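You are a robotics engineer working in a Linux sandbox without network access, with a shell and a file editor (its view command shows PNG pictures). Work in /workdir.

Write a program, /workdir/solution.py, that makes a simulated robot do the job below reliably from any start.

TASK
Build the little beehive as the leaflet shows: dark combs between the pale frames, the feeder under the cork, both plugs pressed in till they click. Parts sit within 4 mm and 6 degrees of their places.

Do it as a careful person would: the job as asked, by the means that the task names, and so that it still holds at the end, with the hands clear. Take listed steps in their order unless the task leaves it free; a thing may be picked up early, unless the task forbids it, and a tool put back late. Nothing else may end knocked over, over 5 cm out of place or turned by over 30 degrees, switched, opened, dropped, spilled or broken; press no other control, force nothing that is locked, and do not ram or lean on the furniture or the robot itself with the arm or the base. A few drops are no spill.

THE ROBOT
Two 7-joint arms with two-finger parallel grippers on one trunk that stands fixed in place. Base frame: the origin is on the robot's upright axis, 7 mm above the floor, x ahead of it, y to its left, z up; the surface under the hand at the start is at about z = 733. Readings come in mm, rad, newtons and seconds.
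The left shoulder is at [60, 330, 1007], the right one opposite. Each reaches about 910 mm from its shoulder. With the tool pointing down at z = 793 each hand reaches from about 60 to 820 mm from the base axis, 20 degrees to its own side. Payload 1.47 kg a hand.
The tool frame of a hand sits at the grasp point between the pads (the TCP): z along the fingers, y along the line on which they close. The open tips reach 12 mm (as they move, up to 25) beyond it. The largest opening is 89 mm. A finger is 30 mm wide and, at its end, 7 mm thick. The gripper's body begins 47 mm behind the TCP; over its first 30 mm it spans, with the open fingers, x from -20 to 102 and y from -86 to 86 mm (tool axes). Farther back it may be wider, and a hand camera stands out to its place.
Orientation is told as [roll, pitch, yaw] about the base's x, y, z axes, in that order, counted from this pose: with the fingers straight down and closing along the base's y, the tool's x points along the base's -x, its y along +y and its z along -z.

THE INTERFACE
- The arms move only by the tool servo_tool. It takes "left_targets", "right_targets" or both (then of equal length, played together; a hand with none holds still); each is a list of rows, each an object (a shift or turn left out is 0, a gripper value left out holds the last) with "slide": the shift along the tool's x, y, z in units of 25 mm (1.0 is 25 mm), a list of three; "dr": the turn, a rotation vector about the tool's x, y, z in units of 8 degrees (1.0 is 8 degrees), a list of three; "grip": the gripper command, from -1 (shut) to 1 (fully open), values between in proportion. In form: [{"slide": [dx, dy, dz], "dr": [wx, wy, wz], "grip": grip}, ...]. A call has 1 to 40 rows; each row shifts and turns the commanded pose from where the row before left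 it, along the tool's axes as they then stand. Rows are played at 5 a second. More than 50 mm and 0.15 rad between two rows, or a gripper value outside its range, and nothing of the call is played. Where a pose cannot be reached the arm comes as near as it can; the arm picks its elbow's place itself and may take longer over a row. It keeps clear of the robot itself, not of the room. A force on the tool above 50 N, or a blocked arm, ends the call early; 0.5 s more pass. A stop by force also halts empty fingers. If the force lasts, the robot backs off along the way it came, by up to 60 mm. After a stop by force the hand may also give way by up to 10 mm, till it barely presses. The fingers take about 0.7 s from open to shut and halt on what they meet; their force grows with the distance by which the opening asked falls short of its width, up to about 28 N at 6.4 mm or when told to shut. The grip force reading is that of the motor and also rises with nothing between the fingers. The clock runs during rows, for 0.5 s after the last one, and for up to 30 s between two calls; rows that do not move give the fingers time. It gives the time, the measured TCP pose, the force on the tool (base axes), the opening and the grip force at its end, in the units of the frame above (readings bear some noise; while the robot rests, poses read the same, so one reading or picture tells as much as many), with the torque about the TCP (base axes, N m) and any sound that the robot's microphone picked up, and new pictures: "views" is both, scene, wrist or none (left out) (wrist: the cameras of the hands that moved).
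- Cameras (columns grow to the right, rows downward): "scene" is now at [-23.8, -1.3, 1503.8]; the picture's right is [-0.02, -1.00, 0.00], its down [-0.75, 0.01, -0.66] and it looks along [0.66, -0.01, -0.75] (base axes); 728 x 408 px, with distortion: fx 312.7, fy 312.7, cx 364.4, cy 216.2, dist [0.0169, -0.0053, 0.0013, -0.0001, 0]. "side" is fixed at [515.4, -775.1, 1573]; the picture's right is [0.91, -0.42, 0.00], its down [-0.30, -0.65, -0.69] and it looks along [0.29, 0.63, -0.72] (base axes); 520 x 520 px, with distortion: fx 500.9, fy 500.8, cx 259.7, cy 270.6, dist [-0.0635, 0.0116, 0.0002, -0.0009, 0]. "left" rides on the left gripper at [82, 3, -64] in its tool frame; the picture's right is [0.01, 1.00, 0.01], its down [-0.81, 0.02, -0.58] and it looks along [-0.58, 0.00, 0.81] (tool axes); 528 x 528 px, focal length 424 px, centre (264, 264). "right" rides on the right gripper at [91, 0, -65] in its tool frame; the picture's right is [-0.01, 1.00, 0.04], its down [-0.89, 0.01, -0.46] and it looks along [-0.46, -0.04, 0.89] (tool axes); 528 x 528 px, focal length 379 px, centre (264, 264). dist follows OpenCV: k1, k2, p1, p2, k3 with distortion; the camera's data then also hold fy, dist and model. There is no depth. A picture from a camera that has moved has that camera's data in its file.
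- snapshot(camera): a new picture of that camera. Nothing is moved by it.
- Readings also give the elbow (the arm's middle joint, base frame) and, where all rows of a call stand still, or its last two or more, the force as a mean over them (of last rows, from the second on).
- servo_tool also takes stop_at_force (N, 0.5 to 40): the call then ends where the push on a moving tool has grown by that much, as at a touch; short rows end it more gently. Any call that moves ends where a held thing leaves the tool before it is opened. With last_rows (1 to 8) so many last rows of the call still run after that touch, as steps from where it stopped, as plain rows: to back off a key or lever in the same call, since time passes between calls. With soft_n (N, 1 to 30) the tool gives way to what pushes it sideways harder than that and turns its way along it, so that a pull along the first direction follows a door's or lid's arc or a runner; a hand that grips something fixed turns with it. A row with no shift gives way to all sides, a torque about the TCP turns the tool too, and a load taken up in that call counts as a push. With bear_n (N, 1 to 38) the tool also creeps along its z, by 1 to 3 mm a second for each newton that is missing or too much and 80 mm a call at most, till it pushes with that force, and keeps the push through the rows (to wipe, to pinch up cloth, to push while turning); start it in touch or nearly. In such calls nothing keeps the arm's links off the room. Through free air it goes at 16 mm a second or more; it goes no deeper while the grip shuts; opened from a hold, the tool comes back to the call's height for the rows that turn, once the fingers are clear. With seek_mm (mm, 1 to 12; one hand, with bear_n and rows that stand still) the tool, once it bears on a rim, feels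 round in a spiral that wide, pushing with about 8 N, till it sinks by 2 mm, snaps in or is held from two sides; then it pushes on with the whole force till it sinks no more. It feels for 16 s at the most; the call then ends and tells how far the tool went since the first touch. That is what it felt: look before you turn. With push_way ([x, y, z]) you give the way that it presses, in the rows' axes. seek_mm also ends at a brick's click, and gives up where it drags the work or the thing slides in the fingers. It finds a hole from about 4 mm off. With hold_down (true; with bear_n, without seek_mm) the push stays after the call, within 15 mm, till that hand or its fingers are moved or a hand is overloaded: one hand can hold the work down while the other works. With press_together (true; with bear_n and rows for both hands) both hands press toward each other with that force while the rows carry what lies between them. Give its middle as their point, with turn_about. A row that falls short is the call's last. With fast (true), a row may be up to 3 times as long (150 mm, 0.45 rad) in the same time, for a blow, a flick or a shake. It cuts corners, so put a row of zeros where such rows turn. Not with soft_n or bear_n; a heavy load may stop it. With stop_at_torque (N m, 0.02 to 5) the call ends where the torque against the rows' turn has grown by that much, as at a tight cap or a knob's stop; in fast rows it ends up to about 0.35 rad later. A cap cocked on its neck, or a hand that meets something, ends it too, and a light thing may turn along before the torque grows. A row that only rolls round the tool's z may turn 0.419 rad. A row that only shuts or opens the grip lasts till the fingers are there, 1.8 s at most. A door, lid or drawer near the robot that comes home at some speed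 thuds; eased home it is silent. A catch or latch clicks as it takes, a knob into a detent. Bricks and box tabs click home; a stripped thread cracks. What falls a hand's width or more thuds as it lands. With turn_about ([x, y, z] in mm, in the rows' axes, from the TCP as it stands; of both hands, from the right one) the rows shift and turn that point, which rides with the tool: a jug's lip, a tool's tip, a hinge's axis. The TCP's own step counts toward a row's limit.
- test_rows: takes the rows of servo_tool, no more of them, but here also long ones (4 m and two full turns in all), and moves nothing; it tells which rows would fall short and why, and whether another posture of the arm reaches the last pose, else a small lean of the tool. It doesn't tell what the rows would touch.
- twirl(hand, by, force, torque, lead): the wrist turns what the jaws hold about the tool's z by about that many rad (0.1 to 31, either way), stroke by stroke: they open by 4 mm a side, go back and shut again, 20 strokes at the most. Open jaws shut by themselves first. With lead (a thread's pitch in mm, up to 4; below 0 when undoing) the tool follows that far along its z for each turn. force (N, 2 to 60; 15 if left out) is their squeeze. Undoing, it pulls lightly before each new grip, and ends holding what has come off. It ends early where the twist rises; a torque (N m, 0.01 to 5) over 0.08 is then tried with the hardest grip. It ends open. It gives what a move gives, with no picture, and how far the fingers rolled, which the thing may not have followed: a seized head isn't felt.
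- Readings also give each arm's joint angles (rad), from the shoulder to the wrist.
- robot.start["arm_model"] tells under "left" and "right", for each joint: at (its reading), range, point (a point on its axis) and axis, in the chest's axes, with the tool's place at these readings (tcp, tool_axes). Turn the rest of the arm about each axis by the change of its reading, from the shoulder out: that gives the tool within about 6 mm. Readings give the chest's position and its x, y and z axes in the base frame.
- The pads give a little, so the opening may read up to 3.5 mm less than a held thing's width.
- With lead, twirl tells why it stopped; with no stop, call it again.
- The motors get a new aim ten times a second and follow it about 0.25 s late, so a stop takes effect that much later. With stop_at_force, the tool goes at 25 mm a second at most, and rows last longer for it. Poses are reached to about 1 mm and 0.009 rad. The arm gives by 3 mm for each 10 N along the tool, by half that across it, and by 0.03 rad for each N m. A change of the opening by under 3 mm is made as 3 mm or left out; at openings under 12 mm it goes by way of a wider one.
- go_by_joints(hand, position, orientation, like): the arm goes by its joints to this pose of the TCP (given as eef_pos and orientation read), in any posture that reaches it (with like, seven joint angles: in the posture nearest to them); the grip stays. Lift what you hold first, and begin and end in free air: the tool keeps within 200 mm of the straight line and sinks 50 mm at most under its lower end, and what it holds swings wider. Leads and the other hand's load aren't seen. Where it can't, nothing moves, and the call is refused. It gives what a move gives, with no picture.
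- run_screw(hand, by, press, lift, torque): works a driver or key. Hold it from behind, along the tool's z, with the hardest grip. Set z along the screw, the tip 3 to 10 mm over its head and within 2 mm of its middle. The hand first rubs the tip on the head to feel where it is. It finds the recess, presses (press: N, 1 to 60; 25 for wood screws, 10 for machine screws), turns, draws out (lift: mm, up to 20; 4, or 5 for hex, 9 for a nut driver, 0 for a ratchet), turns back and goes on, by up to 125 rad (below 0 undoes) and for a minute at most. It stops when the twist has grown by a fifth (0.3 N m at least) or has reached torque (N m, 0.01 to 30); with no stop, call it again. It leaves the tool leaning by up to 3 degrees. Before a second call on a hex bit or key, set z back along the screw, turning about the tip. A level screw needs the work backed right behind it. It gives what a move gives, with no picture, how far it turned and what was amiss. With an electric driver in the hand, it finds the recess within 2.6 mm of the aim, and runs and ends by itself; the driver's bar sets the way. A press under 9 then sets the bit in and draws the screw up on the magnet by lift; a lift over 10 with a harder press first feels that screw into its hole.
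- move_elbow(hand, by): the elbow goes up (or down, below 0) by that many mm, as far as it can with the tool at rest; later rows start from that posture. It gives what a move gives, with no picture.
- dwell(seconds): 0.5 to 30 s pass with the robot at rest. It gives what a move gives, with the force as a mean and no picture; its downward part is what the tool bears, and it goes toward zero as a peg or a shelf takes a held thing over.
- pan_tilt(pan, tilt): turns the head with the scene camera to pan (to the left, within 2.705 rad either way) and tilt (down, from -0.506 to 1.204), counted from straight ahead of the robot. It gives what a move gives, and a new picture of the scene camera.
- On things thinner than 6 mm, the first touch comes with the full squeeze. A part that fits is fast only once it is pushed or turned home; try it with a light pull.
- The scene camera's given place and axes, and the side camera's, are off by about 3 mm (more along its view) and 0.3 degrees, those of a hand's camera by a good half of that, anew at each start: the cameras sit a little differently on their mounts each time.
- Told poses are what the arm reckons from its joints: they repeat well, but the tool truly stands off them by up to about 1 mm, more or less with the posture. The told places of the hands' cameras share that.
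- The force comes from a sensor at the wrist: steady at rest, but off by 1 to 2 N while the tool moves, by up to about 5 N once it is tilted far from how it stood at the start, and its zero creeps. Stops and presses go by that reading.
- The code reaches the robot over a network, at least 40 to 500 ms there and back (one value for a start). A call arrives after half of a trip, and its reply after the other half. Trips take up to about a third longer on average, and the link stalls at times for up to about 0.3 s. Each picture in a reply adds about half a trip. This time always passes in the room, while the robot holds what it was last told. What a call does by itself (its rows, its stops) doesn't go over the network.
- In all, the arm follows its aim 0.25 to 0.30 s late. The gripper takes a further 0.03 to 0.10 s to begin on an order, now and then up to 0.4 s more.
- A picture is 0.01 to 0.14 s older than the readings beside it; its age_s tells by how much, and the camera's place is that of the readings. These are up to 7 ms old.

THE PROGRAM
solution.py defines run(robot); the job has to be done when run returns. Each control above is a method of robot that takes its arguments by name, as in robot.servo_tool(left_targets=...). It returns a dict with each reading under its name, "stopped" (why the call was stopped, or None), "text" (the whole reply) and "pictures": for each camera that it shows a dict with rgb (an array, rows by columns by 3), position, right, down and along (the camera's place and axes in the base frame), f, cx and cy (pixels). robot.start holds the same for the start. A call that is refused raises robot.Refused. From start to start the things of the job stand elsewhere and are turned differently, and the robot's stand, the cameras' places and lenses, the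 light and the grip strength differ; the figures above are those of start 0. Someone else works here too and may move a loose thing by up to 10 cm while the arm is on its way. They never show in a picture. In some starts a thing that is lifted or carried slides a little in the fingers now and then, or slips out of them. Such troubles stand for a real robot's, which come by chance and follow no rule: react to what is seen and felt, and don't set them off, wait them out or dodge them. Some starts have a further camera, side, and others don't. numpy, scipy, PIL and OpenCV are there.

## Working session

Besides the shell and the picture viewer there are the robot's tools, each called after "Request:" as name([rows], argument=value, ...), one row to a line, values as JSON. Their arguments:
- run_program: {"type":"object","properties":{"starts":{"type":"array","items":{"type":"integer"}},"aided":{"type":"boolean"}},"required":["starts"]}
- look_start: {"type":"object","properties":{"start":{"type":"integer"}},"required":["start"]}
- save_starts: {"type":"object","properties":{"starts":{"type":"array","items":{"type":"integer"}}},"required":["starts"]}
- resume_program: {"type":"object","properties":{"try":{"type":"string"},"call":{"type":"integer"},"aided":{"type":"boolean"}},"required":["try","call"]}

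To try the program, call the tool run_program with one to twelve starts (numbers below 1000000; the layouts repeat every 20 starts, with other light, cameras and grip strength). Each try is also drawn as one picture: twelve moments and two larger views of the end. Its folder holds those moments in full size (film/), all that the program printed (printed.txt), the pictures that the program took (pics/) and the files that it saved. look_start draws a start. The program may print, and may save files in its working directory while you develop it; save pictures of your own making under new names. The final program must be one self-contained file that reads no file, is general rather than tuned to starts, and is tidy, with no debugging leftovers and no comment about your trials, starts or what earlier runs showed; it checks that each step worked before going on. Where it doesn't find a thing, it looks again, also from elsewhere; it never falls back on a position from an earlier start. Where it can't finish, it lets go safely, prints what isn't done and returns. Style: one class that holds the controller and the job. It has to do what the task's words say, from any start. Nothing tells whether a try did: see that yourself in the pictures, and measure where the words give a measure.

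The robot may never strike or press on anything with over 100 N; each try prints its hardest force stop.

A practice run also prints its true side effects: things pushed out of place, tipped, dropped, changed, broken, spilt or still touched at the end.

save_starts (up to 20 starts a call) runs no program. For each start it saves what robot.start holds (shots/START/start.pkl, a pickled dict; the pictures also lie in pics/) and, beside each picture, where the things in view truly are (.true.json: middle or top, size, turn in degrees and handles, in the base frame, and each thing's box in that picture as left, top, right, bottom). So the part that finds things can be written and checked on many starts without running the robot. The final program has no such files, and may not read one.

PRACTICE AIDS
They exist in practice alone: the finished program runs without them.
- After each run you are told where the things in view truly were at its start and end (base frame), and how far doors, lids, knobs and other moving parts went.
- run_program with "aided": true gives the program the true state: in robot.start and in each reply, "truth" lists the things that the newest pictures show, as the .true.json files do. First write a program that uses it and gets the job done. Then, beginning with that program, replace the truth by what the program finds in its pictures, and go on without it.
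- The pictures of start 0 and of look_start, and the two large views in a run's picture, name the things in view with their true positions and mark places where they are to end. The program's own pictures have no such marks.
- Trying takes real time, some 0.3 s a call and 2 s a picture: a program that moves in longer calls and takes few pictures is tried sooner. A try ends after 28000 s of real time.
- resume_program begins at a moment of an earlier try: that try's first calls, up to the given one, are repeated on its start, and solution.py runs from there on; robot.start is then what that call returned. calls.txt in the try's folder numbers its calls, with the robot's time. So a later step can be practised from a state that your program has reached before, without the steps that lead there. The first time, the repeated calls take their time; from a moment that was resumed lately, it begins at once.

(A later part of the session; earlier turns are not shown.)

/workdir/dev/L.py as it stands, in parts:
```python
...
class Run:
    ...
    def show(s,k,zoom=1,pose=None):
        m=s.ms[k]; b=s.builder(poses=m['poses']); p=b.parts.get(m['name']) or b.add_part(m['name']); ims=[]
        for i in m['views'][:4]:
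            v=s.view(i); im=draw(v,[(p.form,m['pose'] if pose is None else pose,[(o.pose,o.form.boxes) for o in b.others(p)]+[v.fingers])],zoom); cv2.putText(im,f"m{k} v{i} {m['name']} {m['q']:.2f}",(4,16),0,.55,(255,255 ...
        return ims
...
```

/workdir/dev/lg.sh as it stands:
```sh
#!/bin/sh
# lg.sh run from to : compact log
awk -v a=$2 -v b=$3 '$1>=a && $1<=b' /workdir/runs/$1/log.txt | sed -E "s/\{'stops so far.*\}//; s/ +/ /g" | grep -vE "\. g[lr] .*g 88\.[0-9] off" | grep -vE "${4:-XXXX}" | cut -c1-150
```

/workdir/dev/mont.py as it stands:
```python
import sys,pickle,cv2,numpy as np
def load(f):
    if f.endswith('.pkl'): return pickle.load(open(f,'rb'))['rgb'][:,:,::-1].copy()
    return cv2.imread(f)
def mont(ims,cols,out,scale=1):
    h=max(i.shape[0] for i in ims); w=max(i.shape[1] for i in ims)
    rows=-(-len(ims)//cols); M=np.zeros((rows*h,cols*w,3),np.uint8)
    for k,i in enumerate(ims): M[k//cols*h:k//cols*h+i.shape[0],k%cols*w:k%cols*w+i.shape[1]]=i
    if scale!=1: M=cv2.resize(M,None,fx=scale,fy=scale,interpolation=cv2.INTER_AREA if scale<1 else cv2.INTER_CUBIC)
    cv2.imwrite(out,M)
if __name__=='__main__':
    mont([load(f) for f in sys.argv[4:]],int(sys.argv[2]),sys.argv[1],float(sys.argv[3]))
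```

```bash
cd /workdir && cat src/20_arm.py
```

```text
# ---------------------------------------------------------------- arms

def spin(axis, angles):
    """Rotation matrices about y (axis 1) or z (axis 2)."""
    i, j = (axis + 1) % 3, (axis + 2) % 3
    result = np.zeros(np.shape(angles) + (3, 3))
    result[..., axis, axis] = 1
    result[..., i, i] = result[..., j, j] = np.cos(angles)
    result[..., j, i] = np.sin(angles)
    result[..., i, j] = -np.sin(angles)
    return result


def make_arm(model, chest):
    """The links of an arm, whose joints turn about z and y in turn when all of them read zero."""
    pose, points, signs = np.eye(4), [], []
    for at, point, axis in zip(model["at"], np.array(model["point"]), np.array(model["axis"])):
        points.append(apply(pose, point))
        signs.append(np.sign(np.sum(pose[:3, :3] @ axis)))
        pose = pose @ shift(*point) @ turn(*-at * axis / norm(axis)) @ shift(*-point)
    in_plane = np.array([1.0, 0.0, 1.0])
    return SimpleNamespace(
        shoulder=points[0] + chest, signs=np.array(signs), limits=np.array(model["range"]),
        upper=(points[3] - points[0]) * in_plane, fore=(points[4] - points[3]) * in_plane,
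        hand=(apply(pose, model["tcp"]) - points[4]) * in_plane,
        tool=np.round(pose[:3, :3] @ np.array(model["tool_axes"]).T))


def forward(arm, joints):
    """For rows of joint angles: the tool poses, and the middles of balls that cover the arm."""
    angles = np.atleast_2d(joints) * arm.signs
    frames = list(itertools.accumulate((spin(2 - k % 2, angles[:, k]) for k in range(7)), np.matmul))
    elbow = arm.shoulder + frames[2] @ arm.upper
    bend = elbow + frames[3] @ (arm.fore * [1, 0, 0.2])
    wrist = elbow + frames[3] @ arm.fore
    tools = np.tile(np.eye(4), (len(angles), 1, 1))
    tools[:, :3, :3] = frames[6] @ arm.tool
    tools[:, :3, 3] = wrist + frames[5] @ arm.hand
    balls = [(arm.shoulder + elbow) / 2, elbow] + [bend + (wrist - bend) * k / 4 for k in range(5)]
    balls += [wrist + frames[5] @ [0, side, 0] for side in (-30, 30)]
    balls += [wrist + frames[5] @ (arm.hand * [1, 0, k]) for k in (0, 0.2, 0.4)]
    return tools, np.stack(balls, axis=1)


ARM_BALLS = np.array([70, 75, 60, 52, 52, 55, 52, 50, 50, 52, 48, 48.0])
GIVE = 0.75  # mm by which the tool lags its aim for each newton that it presses down with


def postures(arm, tool, margin=0.1):
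    """The joint angles that reach a tool pose, with a cost for each, the easiest first."""
    q7 = np.tile(np.arange(-3.0, 3.0, 0.025), 2)
    branch = np.repeat([1, -1], len(q7) // 2)
    frame6 = tool[:3, :3] @ arm.tool.T @ spin(2, -q7)
    reach = tool[:3, 3] - frame6 @ arm.hand - arm.shoulder
    upper, fore = norm(arm.upper), norm(arm.fore)
    cosine = (norm(reach) ** 2 - upper ** 2 - fore ** 2) / (2 * upper * fore)
    bend = np.arccos(np.clip(cosine, -1, 1))
    q4 = bend + np.arctan2(arm.upper[0], arm.upper[2]) - np.arctan2(arm.fore[0], arm.fore[2])
    in4 = spin(1, -q4) @ arm.upper + arm.fore
    in6 = np.einsum("nij,ni->nj", frame6, reach)
    ratio = in4[:, 2] / np.hypot(in6[:, 0], in6[:, 2])
    q6 = branch * np.arccos(np.clip(ratio, -1, 1)) - np.arctan2(in6[:, 0], in6[:, 2])
    in5 = np.einsum("nij,nj->ni", spin(1, q6), in6)
    q5 = np.arctan2(0, in4[:, 0]) - np.arctan2(in5[:, 1], in5[:, 0])
    frame3 = frame6 @ spin(1, -q6) @ spin(2, -q5) @ spin(1, -q4)
    q1 = np.arctan2(frame3[:, 1, 2], frame3[:, 0, 2])
    q2 = np.arccos(np.clip(frame3[:, 2, 2], -1, 1))
    q3 = np.arctan2(frame3[:, 2, 1], -frame3[:, 2, 0])
    back = np.abs(q3) > np.pi / 2
    q1, q2, q3 = q1 + np.pi * back, np.where(back, -q2, q2), q3 + np.pi * back
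    joints = wrap(np.stack([q1, q2, q3, q4, q5, q6, q7], axis=1)) * arm.signs
    room = np.minimum(joints - arm.limits[:, 0], arm.limits[:, 1] - joints).min(axis=1)
    swivel = np.arcsin(np.clip(frame3[:, 2, 1], -1, 1))
    level = np.cross([0, 0, 1], reach)
    elbow_up = np.sum(frame3[:, :, 1] * level, axis=1) / norm(level)
    cost = (swivel ** 2 + 2 * (1 - elbow_up) + 0.25 * joints[:, 4] ** 2 + 0.15 * joints[:, 2] ** 2
            + 12 * np.maximum(0.45 - room, 0) ** 2 + 6 * np.maximum(0.7 - bend, 0) ** 2)
    good = np.flatnonzero((bend > 2 * margin) & (np.abs(ratio) < 1) & (room > margin) & (elbow_up > 0.2))
    order = good[np.argsort(cost[good])]
    return joints[order], cost[order]


def follow(arm, joints, tools):
    """The postures in which an arm passes through tool poses by the least change of its joints."""
    path = []
    for tool in tools:
        for _ in range(2):
            poses = forward(arm, joints + 1e-4 * np.eye(8, 7, -1))[0]
            errors = np.c_[(tool - poses)[:, :3, 3] / 300,
                           Rotation.from_matrix((tool @ inverse(poses))[:, :3, :3]).as_rotvec()]
            slopes = (errors[0] - errors[1:]) / 1e-4
            joints = joints + slopes @ np.linalg.solve(slopes.T @ slopes + 1e-3 * np.eye(6), errors[0])
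        path.append(joints)
```

```bash
cd /workdir && ls runs/032_start1 runs/032_start1/film | head -40; cd dev; cat > y1.py <<'E'
from L import *
ims=[]
for tag,name in (('032_start1','dark 3'),('032_start6','slide'),('032_start7','dark 3'),('032_start7','feeder')):
    r=Run(tag); ks=[k for k,m in enumerate(r.ms) if m['name']==name and m['q']>.36 and len(m['views'])>1]
    k=ks[-1]; x=r.show(k); print(tag,name,k,r.ms[k]['q'],r.ms[k]['w']); ims+=x[:2]
cv2.imwrite('../v/a.png',np.vstack([np.hstack(ims[:4]),np.hstack(ims[4:8])]))
E
python y1.py
```

```text
runs/032_start1:
calls.txt
film
film.png
log.txt
pics
printed.txt
solution.py
trace.pkl

runs/032_start1/film:
00_0s.png
01_40s.png
02_103s.png
03_160s.png
04_223s.png
05_345s.png
06_476s.png
07_778s.png
08_923s.png
09_1084s.png
10_1352s.png
11_1543s.png
032_start1 dark 3 306 0.6928724756266708 0.5781286627040403
032_start6 slide 265 0.7414940164153375 0.6637982845215366
032_start7 dark 3 508 0.6399892126966767 0.5515706299291763
032_start7 feeder 707 0.6199600363398882 0.5544102814136416
```

View /workdir/v/a.png

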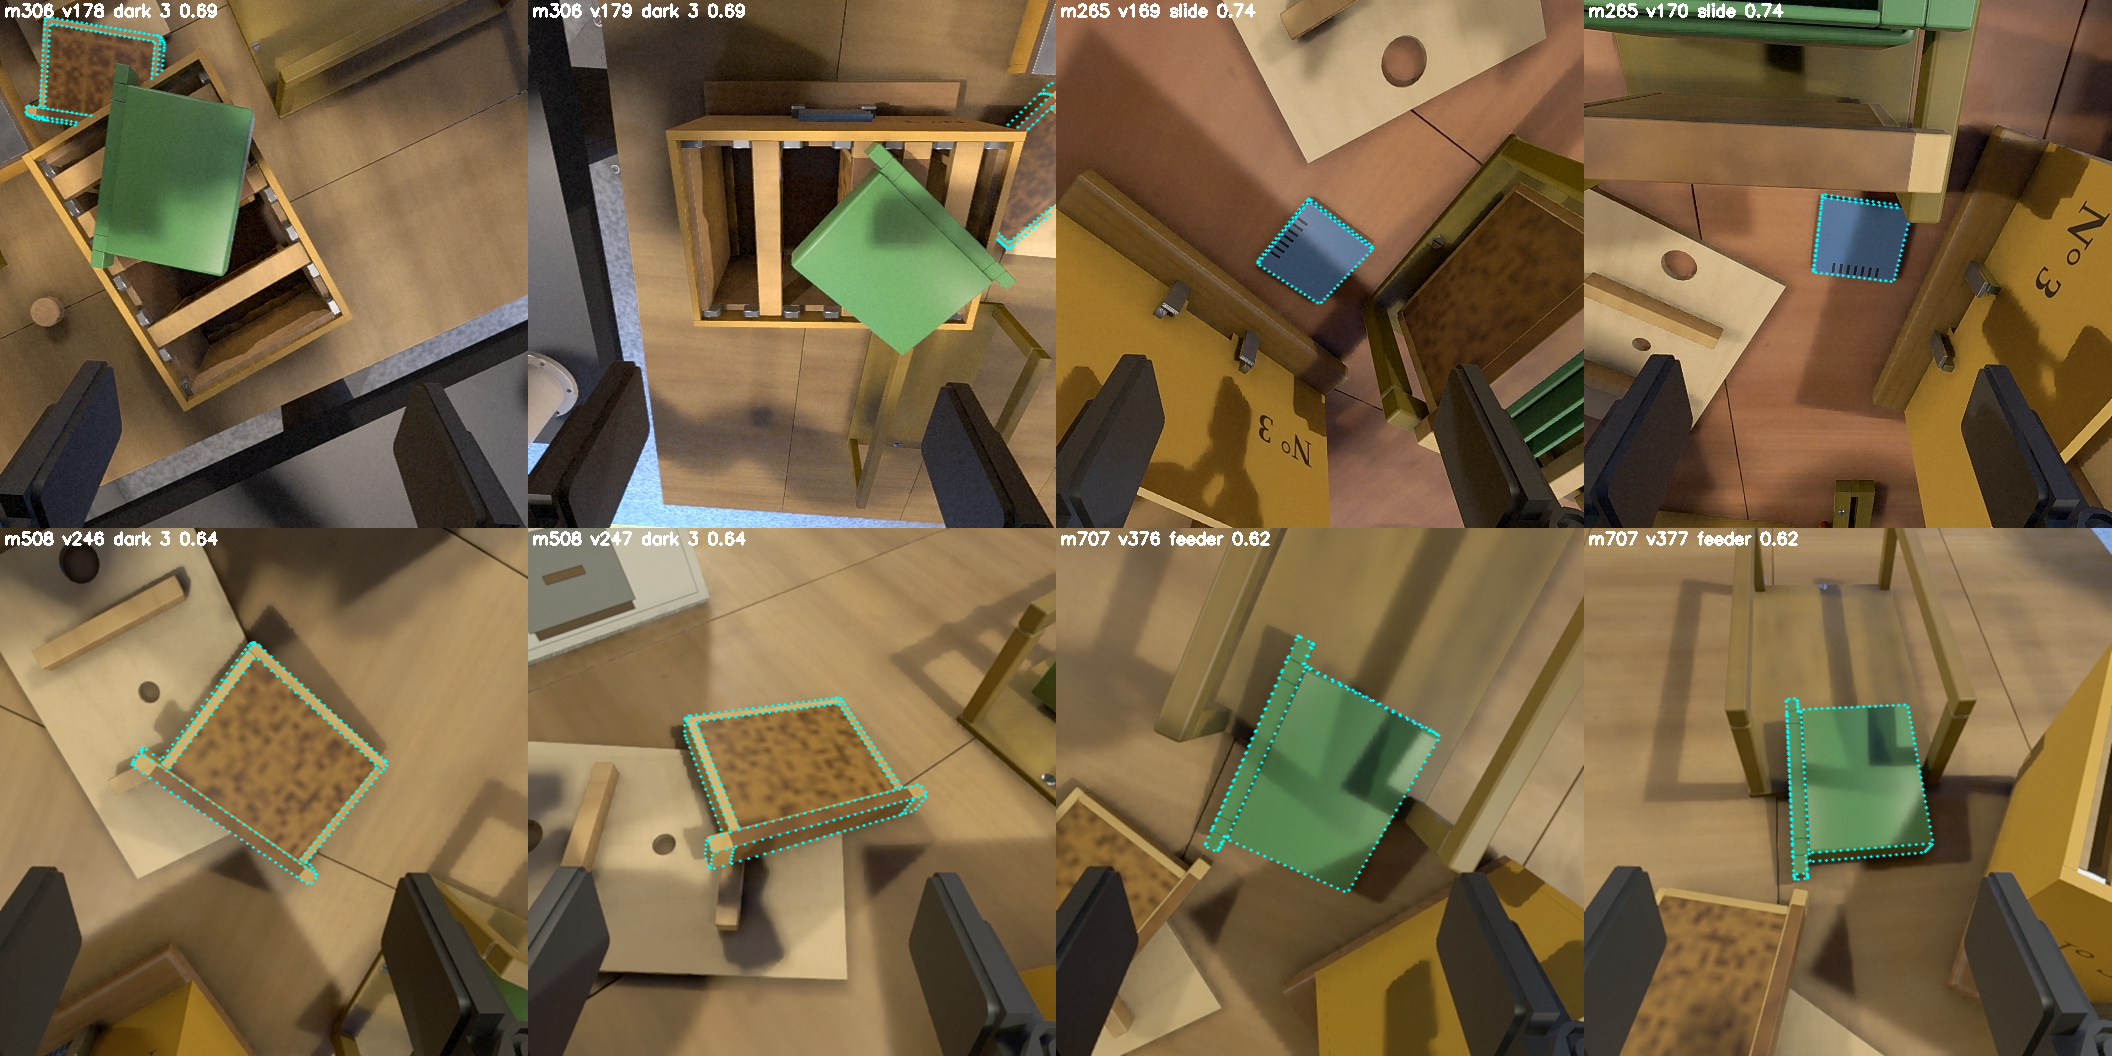

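```bash
cd /workdir && sh dev/lg.sh 032_start14 714 750 | grep -v cork | head -24; sh dev/lg.sh 032_start13 286 298 | grep -v body| head -20;  sh dev/lg.sh 032_start7 60 72 | head -20; sh dev/lg.sh 032_start10 256 266
```

```text
714 . sl [0 0 0] at [553 328.3 784.4] F [-3.3 2.1 16.5] g 0.0 off [3.1 3.5 9.6 0.4]
715 . sl [0 0 0] at [553 328.6 785.1] F [0.1 -1 0.5] g 4.0 the held thing left the tool off [3.1 3.8 10.3 0.4]
716 . sl [-2.1 10.2 -43] at [552.1 331.3 829.1] F [0.2 -0.7 0.1] g 4.0 off [-0.2 0 -0.2 0]
717 . sl [0 0 0] at [552.3 331.4 829.3] F [0.1 -0.8 0.4] g 88.3 off [0 0.1 0 0]
724 . gl at [415.3 55.1 1105.4] F [-0.1 -0.8 0.2] g 88.3 DQ 0.42 off [0 -0.4 0.1 0.4]
729 m614 crown v269+2 q 0.66 w 0.56 n 601 d [0.9 -0.2 3 -0.4 -0.5 -0.1] err 2.1 0.7 2.3 tilt 0.6/0
729 m615 crown v269+2 q 0.47 w 0.48 n 598 d [1.8 0.7 0 0 0 0] err 3.0 1.6 -0.8 tilt 0.0/0
729 m616 crown v269+2 q 0.47 w 0.48 n 598 d [0.9 0.9 0 0 0 0.2] err 3.0 1.7 -0.8 tilt 0.0/0
741 m617 crown v272+5 q 0.20 w 0.16 n 616 d [2.3 2.2 -1.1 -4.3 1.1 -2.7] err -109.7 -187.8 -136.2 tilt 4.4/0 UNSURE
741 m618 crown v272+5 q 0.18 w 0.16 n 635 d [1 0.9 0 0 0 -1] err -111.0 -189.1 -135.1 tilt 0.0/0 UNSURE
741 m619 crown v272+5 q 0.18 w 0.14 n 668 d [5.6 5.8 0 0 0 -0.1] err -103.9 -181.3 -135.1 tilt 0.0/0 UNSURE
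741 m620 crown v272+5 q 0.17 w 0.13 n 642 d [1.4 2.6 -1.6 0.3 0.2 -2.3] err -110.6 -187.4 -136.7 tilt 0.4/0 UNSURE
741 m621 crown v272+5 q 0.17 w 0.14 n 648 d [2.9 3.3 0 0 0 -1.4] err -109.1 -186.7 -135.1 tilt 0.0/0 UNSURE
741 m622 crown v272+5 q 0.18 w 0.16 n 647 d [-1 0.5 0 0 0 -0.2] err -111.6 -186.9 -135.1 tilt 0.0/0 UNSURE
741 m623 crown v272+5 q 0.15 w 0.11 n 656 d [0.8 -0.8 -0.1 -0.6 1.1 -0.8] err -63.2 213.2 -135.2 tilt 1.2/0 UNSURE
741 m624 crown v272+5 q 0.15 w 0.12 n 629 d [0.9 -0.7 0 0 0 -1.1] err -63.1 213.3 -135.1 tilt 0.0/0 UNSURE
741 m625 crown v272+5 q 0.15 w 0.12 n 629 d [-2.1 -2.3 0 0 0 -2.7] err -65.1 211.1 -135.1 tilt 0.0/0 UNSURE
741 m626 crown v272+5 q 0.67 w 0.57 n 1190 d [1.9 -1 0.6 -0.2 -0.1 0.1] err 1.9 1.2 0.8 tilt 0.2/0
741 m627 crown v272+5 q 0.50 w 0.52 n 1127 d [2.5 -0.9 0 0 0 0.1] err 2.5 1.3 -0.8 tilt 0.0/0
741 m628 crown v272+5 q 0.50 w 0.52 n 1127 d [0.6 0.1 0 0 0 0] err 2.5 1.3 -0.8 tilt 0.0/0
741 m629 crown v272+5 q 0.29 w 0.14 n 702 d [1.1 -5.3 -5.8 2.9 -0.7 0] err 2.4 -3.7 12.9 tilt 177.0/0 UNSURE
741 m630 crown v272+5 q 0.67 w 0.56 n 1180 d [-6.5 2.8 0.8 0 0.2 0] err 2.0 1.3 0.7 tilt 0.1/0
741 m631 crown v272+5 q 0.50 w 0.52 n 1127 d [-5.9 2.8 0 0 0 0] err 2.5 1.3 -0.8 tilt 0.0/0
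741 m632 crown v272+5 q 0.50 w 0.52 n 1127 d [0.5 0 0 0 0 0] err 2.5 1.3 -0.8 tilt 0.0/0
291 TAKE pale 1 right cost 0.8 lean 82 width 19.0 t 529.1
292 . sr [0 0 0] at [533.6 -146.9 1014.1] F [0.2 -0.3 1.8] g 29.7 off [-0.5 0.4 0 0.3]
293 . gr at [316.3 -456.1 932.8] F [3.7 1.2 -0.1] g 29.7 off [-0.8 0 0 0.3]
294 . sr [-84.1 0 12.4] at [316.3 -456.3 847.4] F [3.5 0.9 -0.6] g 29.7 off [-0.1 -0.5 -0.4 0.3]
295 m247 pale 1 v113+0 q 0.49 w 0.35 n 91 d [0.4 0.6 0 0 0 -0.2] err -0.9 1.0 -0.2 tilt 81.6/82
296 . sr [-39.6 0 5.9] stop6 at [316.1 -455.2 807.6] F [4 0.6 -0.3] g 29.7 off [0 0.4 -0.2 0.2]
297 m248 pale 1 v114+0 q 0.51 w 0.44 n 71 d [1.6 3.7 0 0 0 0.1] err 0.3 4.2 -0.2 tilt 81.6/82
297 SETBACK the pale 1 is no longer where it was
298 . sr [0 0 0] at [316 -455.1 807.7] F [3.8 0.9 0.1] g 33.6 off [-0.1 0.5 -0.1 0.2]
60 m46 body v23+1 q 0.63 w 0.57 n 1029 d [0.2 0.1 -0.2 0 0 0.1] err -0.4 -0.3 -0.2 tilt 0.0/0
60 m47 body v23+1 q 0.63 w 0.57 n 1027 d [0.2 0.1 0 0 0 0.1] err -0.5 -0.3 -0.1 tilt 0.0/0
60 m48 body v23+1 q 0.63 w 0.57 n 1027 d [-0.1 0 0 0 0 0] err -0.5 -0.2 -0.1 tilt 0.0/0
60 TAKE body right cost 3.5 lean 35 width 11.7 t 101.6
61 . sr [0 0 0] at [767.7 -309.7 1013.5] F [0.1 0.9 0] g 34.1 off [0 0.4 -0.2 0.4]
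62 . gr at [871.8 -202.3 901.4] F [0.6 1.1 -0.4] g 34.1 off [-0.4 -0.5 -0.2 0.2]
63 . sr [-8.6 0 12.3] at [872.5 -202.3 887.5] F [0.5 1 0.1] g 34.1 off [0.3 -0.5 0.9 0.3]
64 m49 body v25+0 q 0.65 w 0.61 n 152 d [-0.3 -0.2 0 0 0 0] err -0.8 -0.5 -0.1 tilt 0.0/0
65 . sr [-22.9 0 32.8] stop6 at [872.1 -201.9 846.9] F [0.6 0.9 -0.2] g 34.1 off [-0.1 -0.1 0.3 0.2]
66 m50 body v26+0 q 0.62 w 0.60 n 105 d [-0.2 -0.1 0 0 0 0] err -0.7 -0.3 -0.1 tilt 0.0/0
67 . sr [0 0 0] at [872.1 -201.8 846.4] F [-0.4 0.7 -0.5] g 11.2 off [-0.1 0 -0.2 0.1]
68 m51 body held v27+0 q 0.66 w 0.57 n 101 d [0.1 0.2 0 0.1 0.2 0.1] err 0.2 -0.1 -0.3 tilt 0.2/0
69 . sr [31.5 0 -45.1] at [872.8 -201.4 902.9] F [1.1 0.9 -4.5] g 11.7 off [0.6 0.4 1.3 0.1]
70 m52 body held v28+0 q 0.68 w 0.61 n 117 d [0.3 0 0 -0.6 0.3 0.2] err -0.7 -0.2 0.2 tilt 0.7/1
70 m53 body held v28+0 q 0.71 w 0.46 n 119 d [0.1 0 -0.8 -0.6 0.2 0.2] err -0.6 -0.2 -0.5 tilt 0.6/1
70 m54 body held v28+0 q 0.72 w 0.44 n 119 d [0.1 0.1 -0.7 -0.6 0.2 0.3] err -0.5 -0.2 -0.5 tilt 0.6/1
70 SETBACK the body sits badly in the fingers
71 . sr [15.6 -0.1 -21.1] at [872.8 -201 927.8] F [0.7 0.8 -5] g 11.7 off [0 0.4 -0.1 0]
71 PATH 22 top 48 dq 1.36 0.1s
72 . sr [-347.7 -89.8 -210.8] at [454.4 -207.5 901.8] F [0.6 0.7 -4.5] g 11.7 off [0.7 0 0.3 0.4]
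256 . sl [-25.1 -0.3 -54.5] at [421.7 210 830.6] F [-1 -0.1 -1.2] g 57.3 off [-0.5 0 0.4 0.3]
257 m163 slide held v94+0 q 0.48 w 0.48 n 61 d [-0.2 0 0 0 0.4 -0.1] err 0.4 -0.1 0.2 tilt 89.7/90
257 m164 slide held v94+0 q 0.52 w 0.55 n 62 d [0.1 0 -0.5 0.1 -0.1 0] err 0.7 -0.0 -0.1 tilt 90.2/90
257 m165 slide held v94+0 q 0.62 w 0.59 n 63 d [1.7 0.4 -1.1 -0.2 -0.3 -0.5] err 2.4 -0.3 -0.7 tilt 90.5/90
257 PATH NOPATH 0.1s
257 REFUSED go_by_joints it found no way there; nothing moved
257 REFUSED go_by_joints it found no way there; nothing moved
258 . gl at [477 218.2 945.8] F [-2.7 -0.2 -2.5] g 57.3 off [-0.3 0.7 -0.9 0.2]
258 REFUSED go_by_joints it found no way there; nothing moved
259 . gl at [476.6 217.7 1014.9] F [-2.5 0.2 -2.1] g 57.3 off [-0.2 -0.4 -0.5 0.2]
259 REFUSED go_by_joints it found no way there; nothing moved
260 . gl at [456.4 222.7 1153.5] F [-2.4 0.2 -2.2] g 57.3 off [-0.5 -0.1 -0.5 0.3]
260 REFUSED go_by_joints it found no way there; nothing moved
261 . gl at [456.9 222.7 1223.1] F [-2.5 0.2 -2.2] g 57.3 off [0.4 -0.2 -0.5 0.2]
262 . gl at [624.9 352.9 1096.3] F [-1.9 0 -1.9] g 57.3 off [0 -0.2 0.6 0.3]
262 REFUSED go_by_joints it found no way there; nothing moved
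262 SETBACK the arm found no free way
263 . sl [-6.4 14 -20.4] at [624.9 352.4 1121.4] F [-1.8 0.2 -1.9] g 57.3 off [0 -0.5 0.1 0]
263 PATH 26 top 0 dq 3.18 0.3s
264 . sl [-98.4 60.5 189.2] at [492.2 218.8 856.9] F [-0.9 1.1 -3.2] g 57.3 off [-0.8 -0.2 0.5 0.2]
265 m166 slide held v95+0 q 0.67 w 0.42 n 62 d [-0.4 0 0 0.3 2.9 0.1] err -0.4 -0.3 -0.1 tilt 2.9/3
265 m167 slide held v95+0 q 0.66 w 0.36 n 61 d [-0.2 -0.1 0.5 -0.1 3.2 0.3] err -0.2 -0.1 0.5 tilt 3.2/3
265 m168 slide held v95+0 q 0.80 w 0.83 n 63 d [-1.2 0.3 -1.6 -0.4 2.8 0.5] err 0.0 -0.9 -1.7 tilt 2.8/3
265 SLID slide [0.3 0 0.4 -0.1 2.9 -0.4]
265 PRED [0.1 0 -0.1 0 0 0 0]
266 . sl [-59.4 -0.2 -4.2] stop6 at [477.7 244.7 805.5] F [-1 1.2 -3.1] g 57.3 off [-0.3 -0.3 0.5 0.2]
```

```bash
cd /workdir && sh dev/lg.sh 032_start7 409 417 | grep -v body; sh dev/lg.sh 032_start7 400 404 | grep dark | tail -1;  sh dev/lg.sh 032_start6 184 192 | grep -v body;  sh dev/lg.sh 032_start6 618 626 | grep -v body
```

```text
409 SHOVE dark 3 [798.8 33.5 758.5] tilt 86
410 . sl [0 0 0] at [477.6 155.1 1034.5] F [0.5 -0.3 1.2] g 0.0 off [0.2 0 0.2 0.3]
411 . gl at [707.3 -7.4 928.3] F [0.1 0.2 0.4] g 0.0 off [-0.1 0.3 0.1 0.3]
412 . sl [-41.4 0 113.7] stop6 at [708.1 -9.1 806.7] F [0 0.1 0.8] g 0.0 off [0.7 -1.4 -0.5 0.3]
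413 . sl [-1.3 -0.1 -1] stop6 at [707.2 -7.8 806.9] F [-0.3 0.2 0.6] g 0.0 off [-0.2 -0.1 -0.3 0.4]
414 . sl [-2.7 0 7.5] stop3 at [706.9 -7.2 799] F [-0.2 0 0.6] g 0.0 off [-0.5 0.5 -0.2 0.4]
415 . sl [-22.3 32.2 -8.1] stop20 at [668 -3 798.9] F [0 0.2 0.5] g 0.0 off [0.4 0.2 -0.3 0.3]
416 . sl [2.2 -3.2 0.8] at [671.6 -2.7 798.5] F [-0.2 0 0.6] g 0.0 off [0 1 -0.7 0.3]
417 . sl [42.8 0 -117.5] at [671.9 -2.6 923.1] F [-0.2 0.1 0.7] g 0.0 off [0.3 1.1 -1.1 0.3]
417 SHOVED dark 3 [-11.6] [766.3 18.7 758.5] 49s
403 m328 dark 3 v150+3 q 0.65 w 0.56 n 948 d [0.1 -0.2 0.7 0.3 1.2 0.3] err 0.7 -0.2 -0.4 tilt 86.2/87
184 SHOVE slide [552.2 -16.9 743.3] tilt 94
185 . sl [0 0 0] at [420 232.3 1016.8] F [-0.5 1 -0.4] g 0.0 off [0 -0.3 0.1 0.1]
186 . gl at [560.2 5.9 941] F [-0.3 1.1 -0.9] g 0.0 off [0.1 -0.2 -0.2 0.5]
187 . gl at [610.3 -27 831.1] F [0.2 0.7 -0.3] g 0.0 off [-0.1 -0.5 -0.1 0.3]
188 . sl [-32.1 0 45.9] stop6 at [610.5 -26.6 775.1] F [-0.1 0.9 -0.1] g 0.0 off [0.1 -0.1 -0.1 0.3]
189 . sl [-4.6 0 6.6] stop3 at [611.1 -26.9 771.2] F [-0.2 0.8 0.1] g 0.0 TOUCH off [0.7 -0.4 4 0.3]
190 . sl [-24.5 -1.4 -17.2] stop20 at [611.6 3.4 771.4] F [-0.5 0.6 -0.4] g 0.0 off [-0.9 0.3 0.2 0.1]
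191 . sl [3.3 0.2 2.3] at [611.2 -0.2 771.3] F [-0.1 1.2 -0.1] g 0.0 off [-1.1 0.7 0.1 0.1]
192 . sl [34.4 0.3 -49.1] at [611.4 0.1 831.2] F [-0.1 0.8 -0.6] g 0.0 off [-0.9 1 0 0.1]
192 SHOVED slide [20.9] [552 -7.9 743.3] 45s
618 SHOVE dark 2 [554.2 10.1 760] tilt 89
620 . sl [0 0 0] at [215 520.4 1130.5] F [-0.5 0.6 -1.1] g 0.0 off [0 0.4 0.5 0.3]
621 . gl at [568 76.3 918] F [-0.6 0.4 -1] g 0.0 off [0.1 -1 -0.6 0.3]
622 . sl [0 0 121] stop6 at [568.1 77.4 798.2] F [-0.8 0.3 -1.1] g 0.0 off [0.2 0.1 0.6 0.3]
623 . sl [0 0 8] stop3 at [568.3 77.1 794.9] F [-0.6 0.4 -0.8] g 0.0 TOUCH off [0.4 -0.2 5.3 0.3]
624 . sl [156.7 32.4 0.6] stop20 at [599.6 234.1 794.9] F [-0.6 0.4 -1] g 0.0 off [-0.8 0.3 0 0]
625 . sl [-3.9 -0.8 0] at [598.8 230.4 795] F [-0.6 0.4 -1.1] g 0.0 off [-0.8 0.5 0.1 0]
626 . sl [0.5 0 -125] at [598.8 230.4 919.5] F [-0.6 0.2 -1.4] g 0.0 off [-0.8 0.5 -0.4 0]
626 SHOVED dark 2 [0] [586.3 166.8 760] 86s
```

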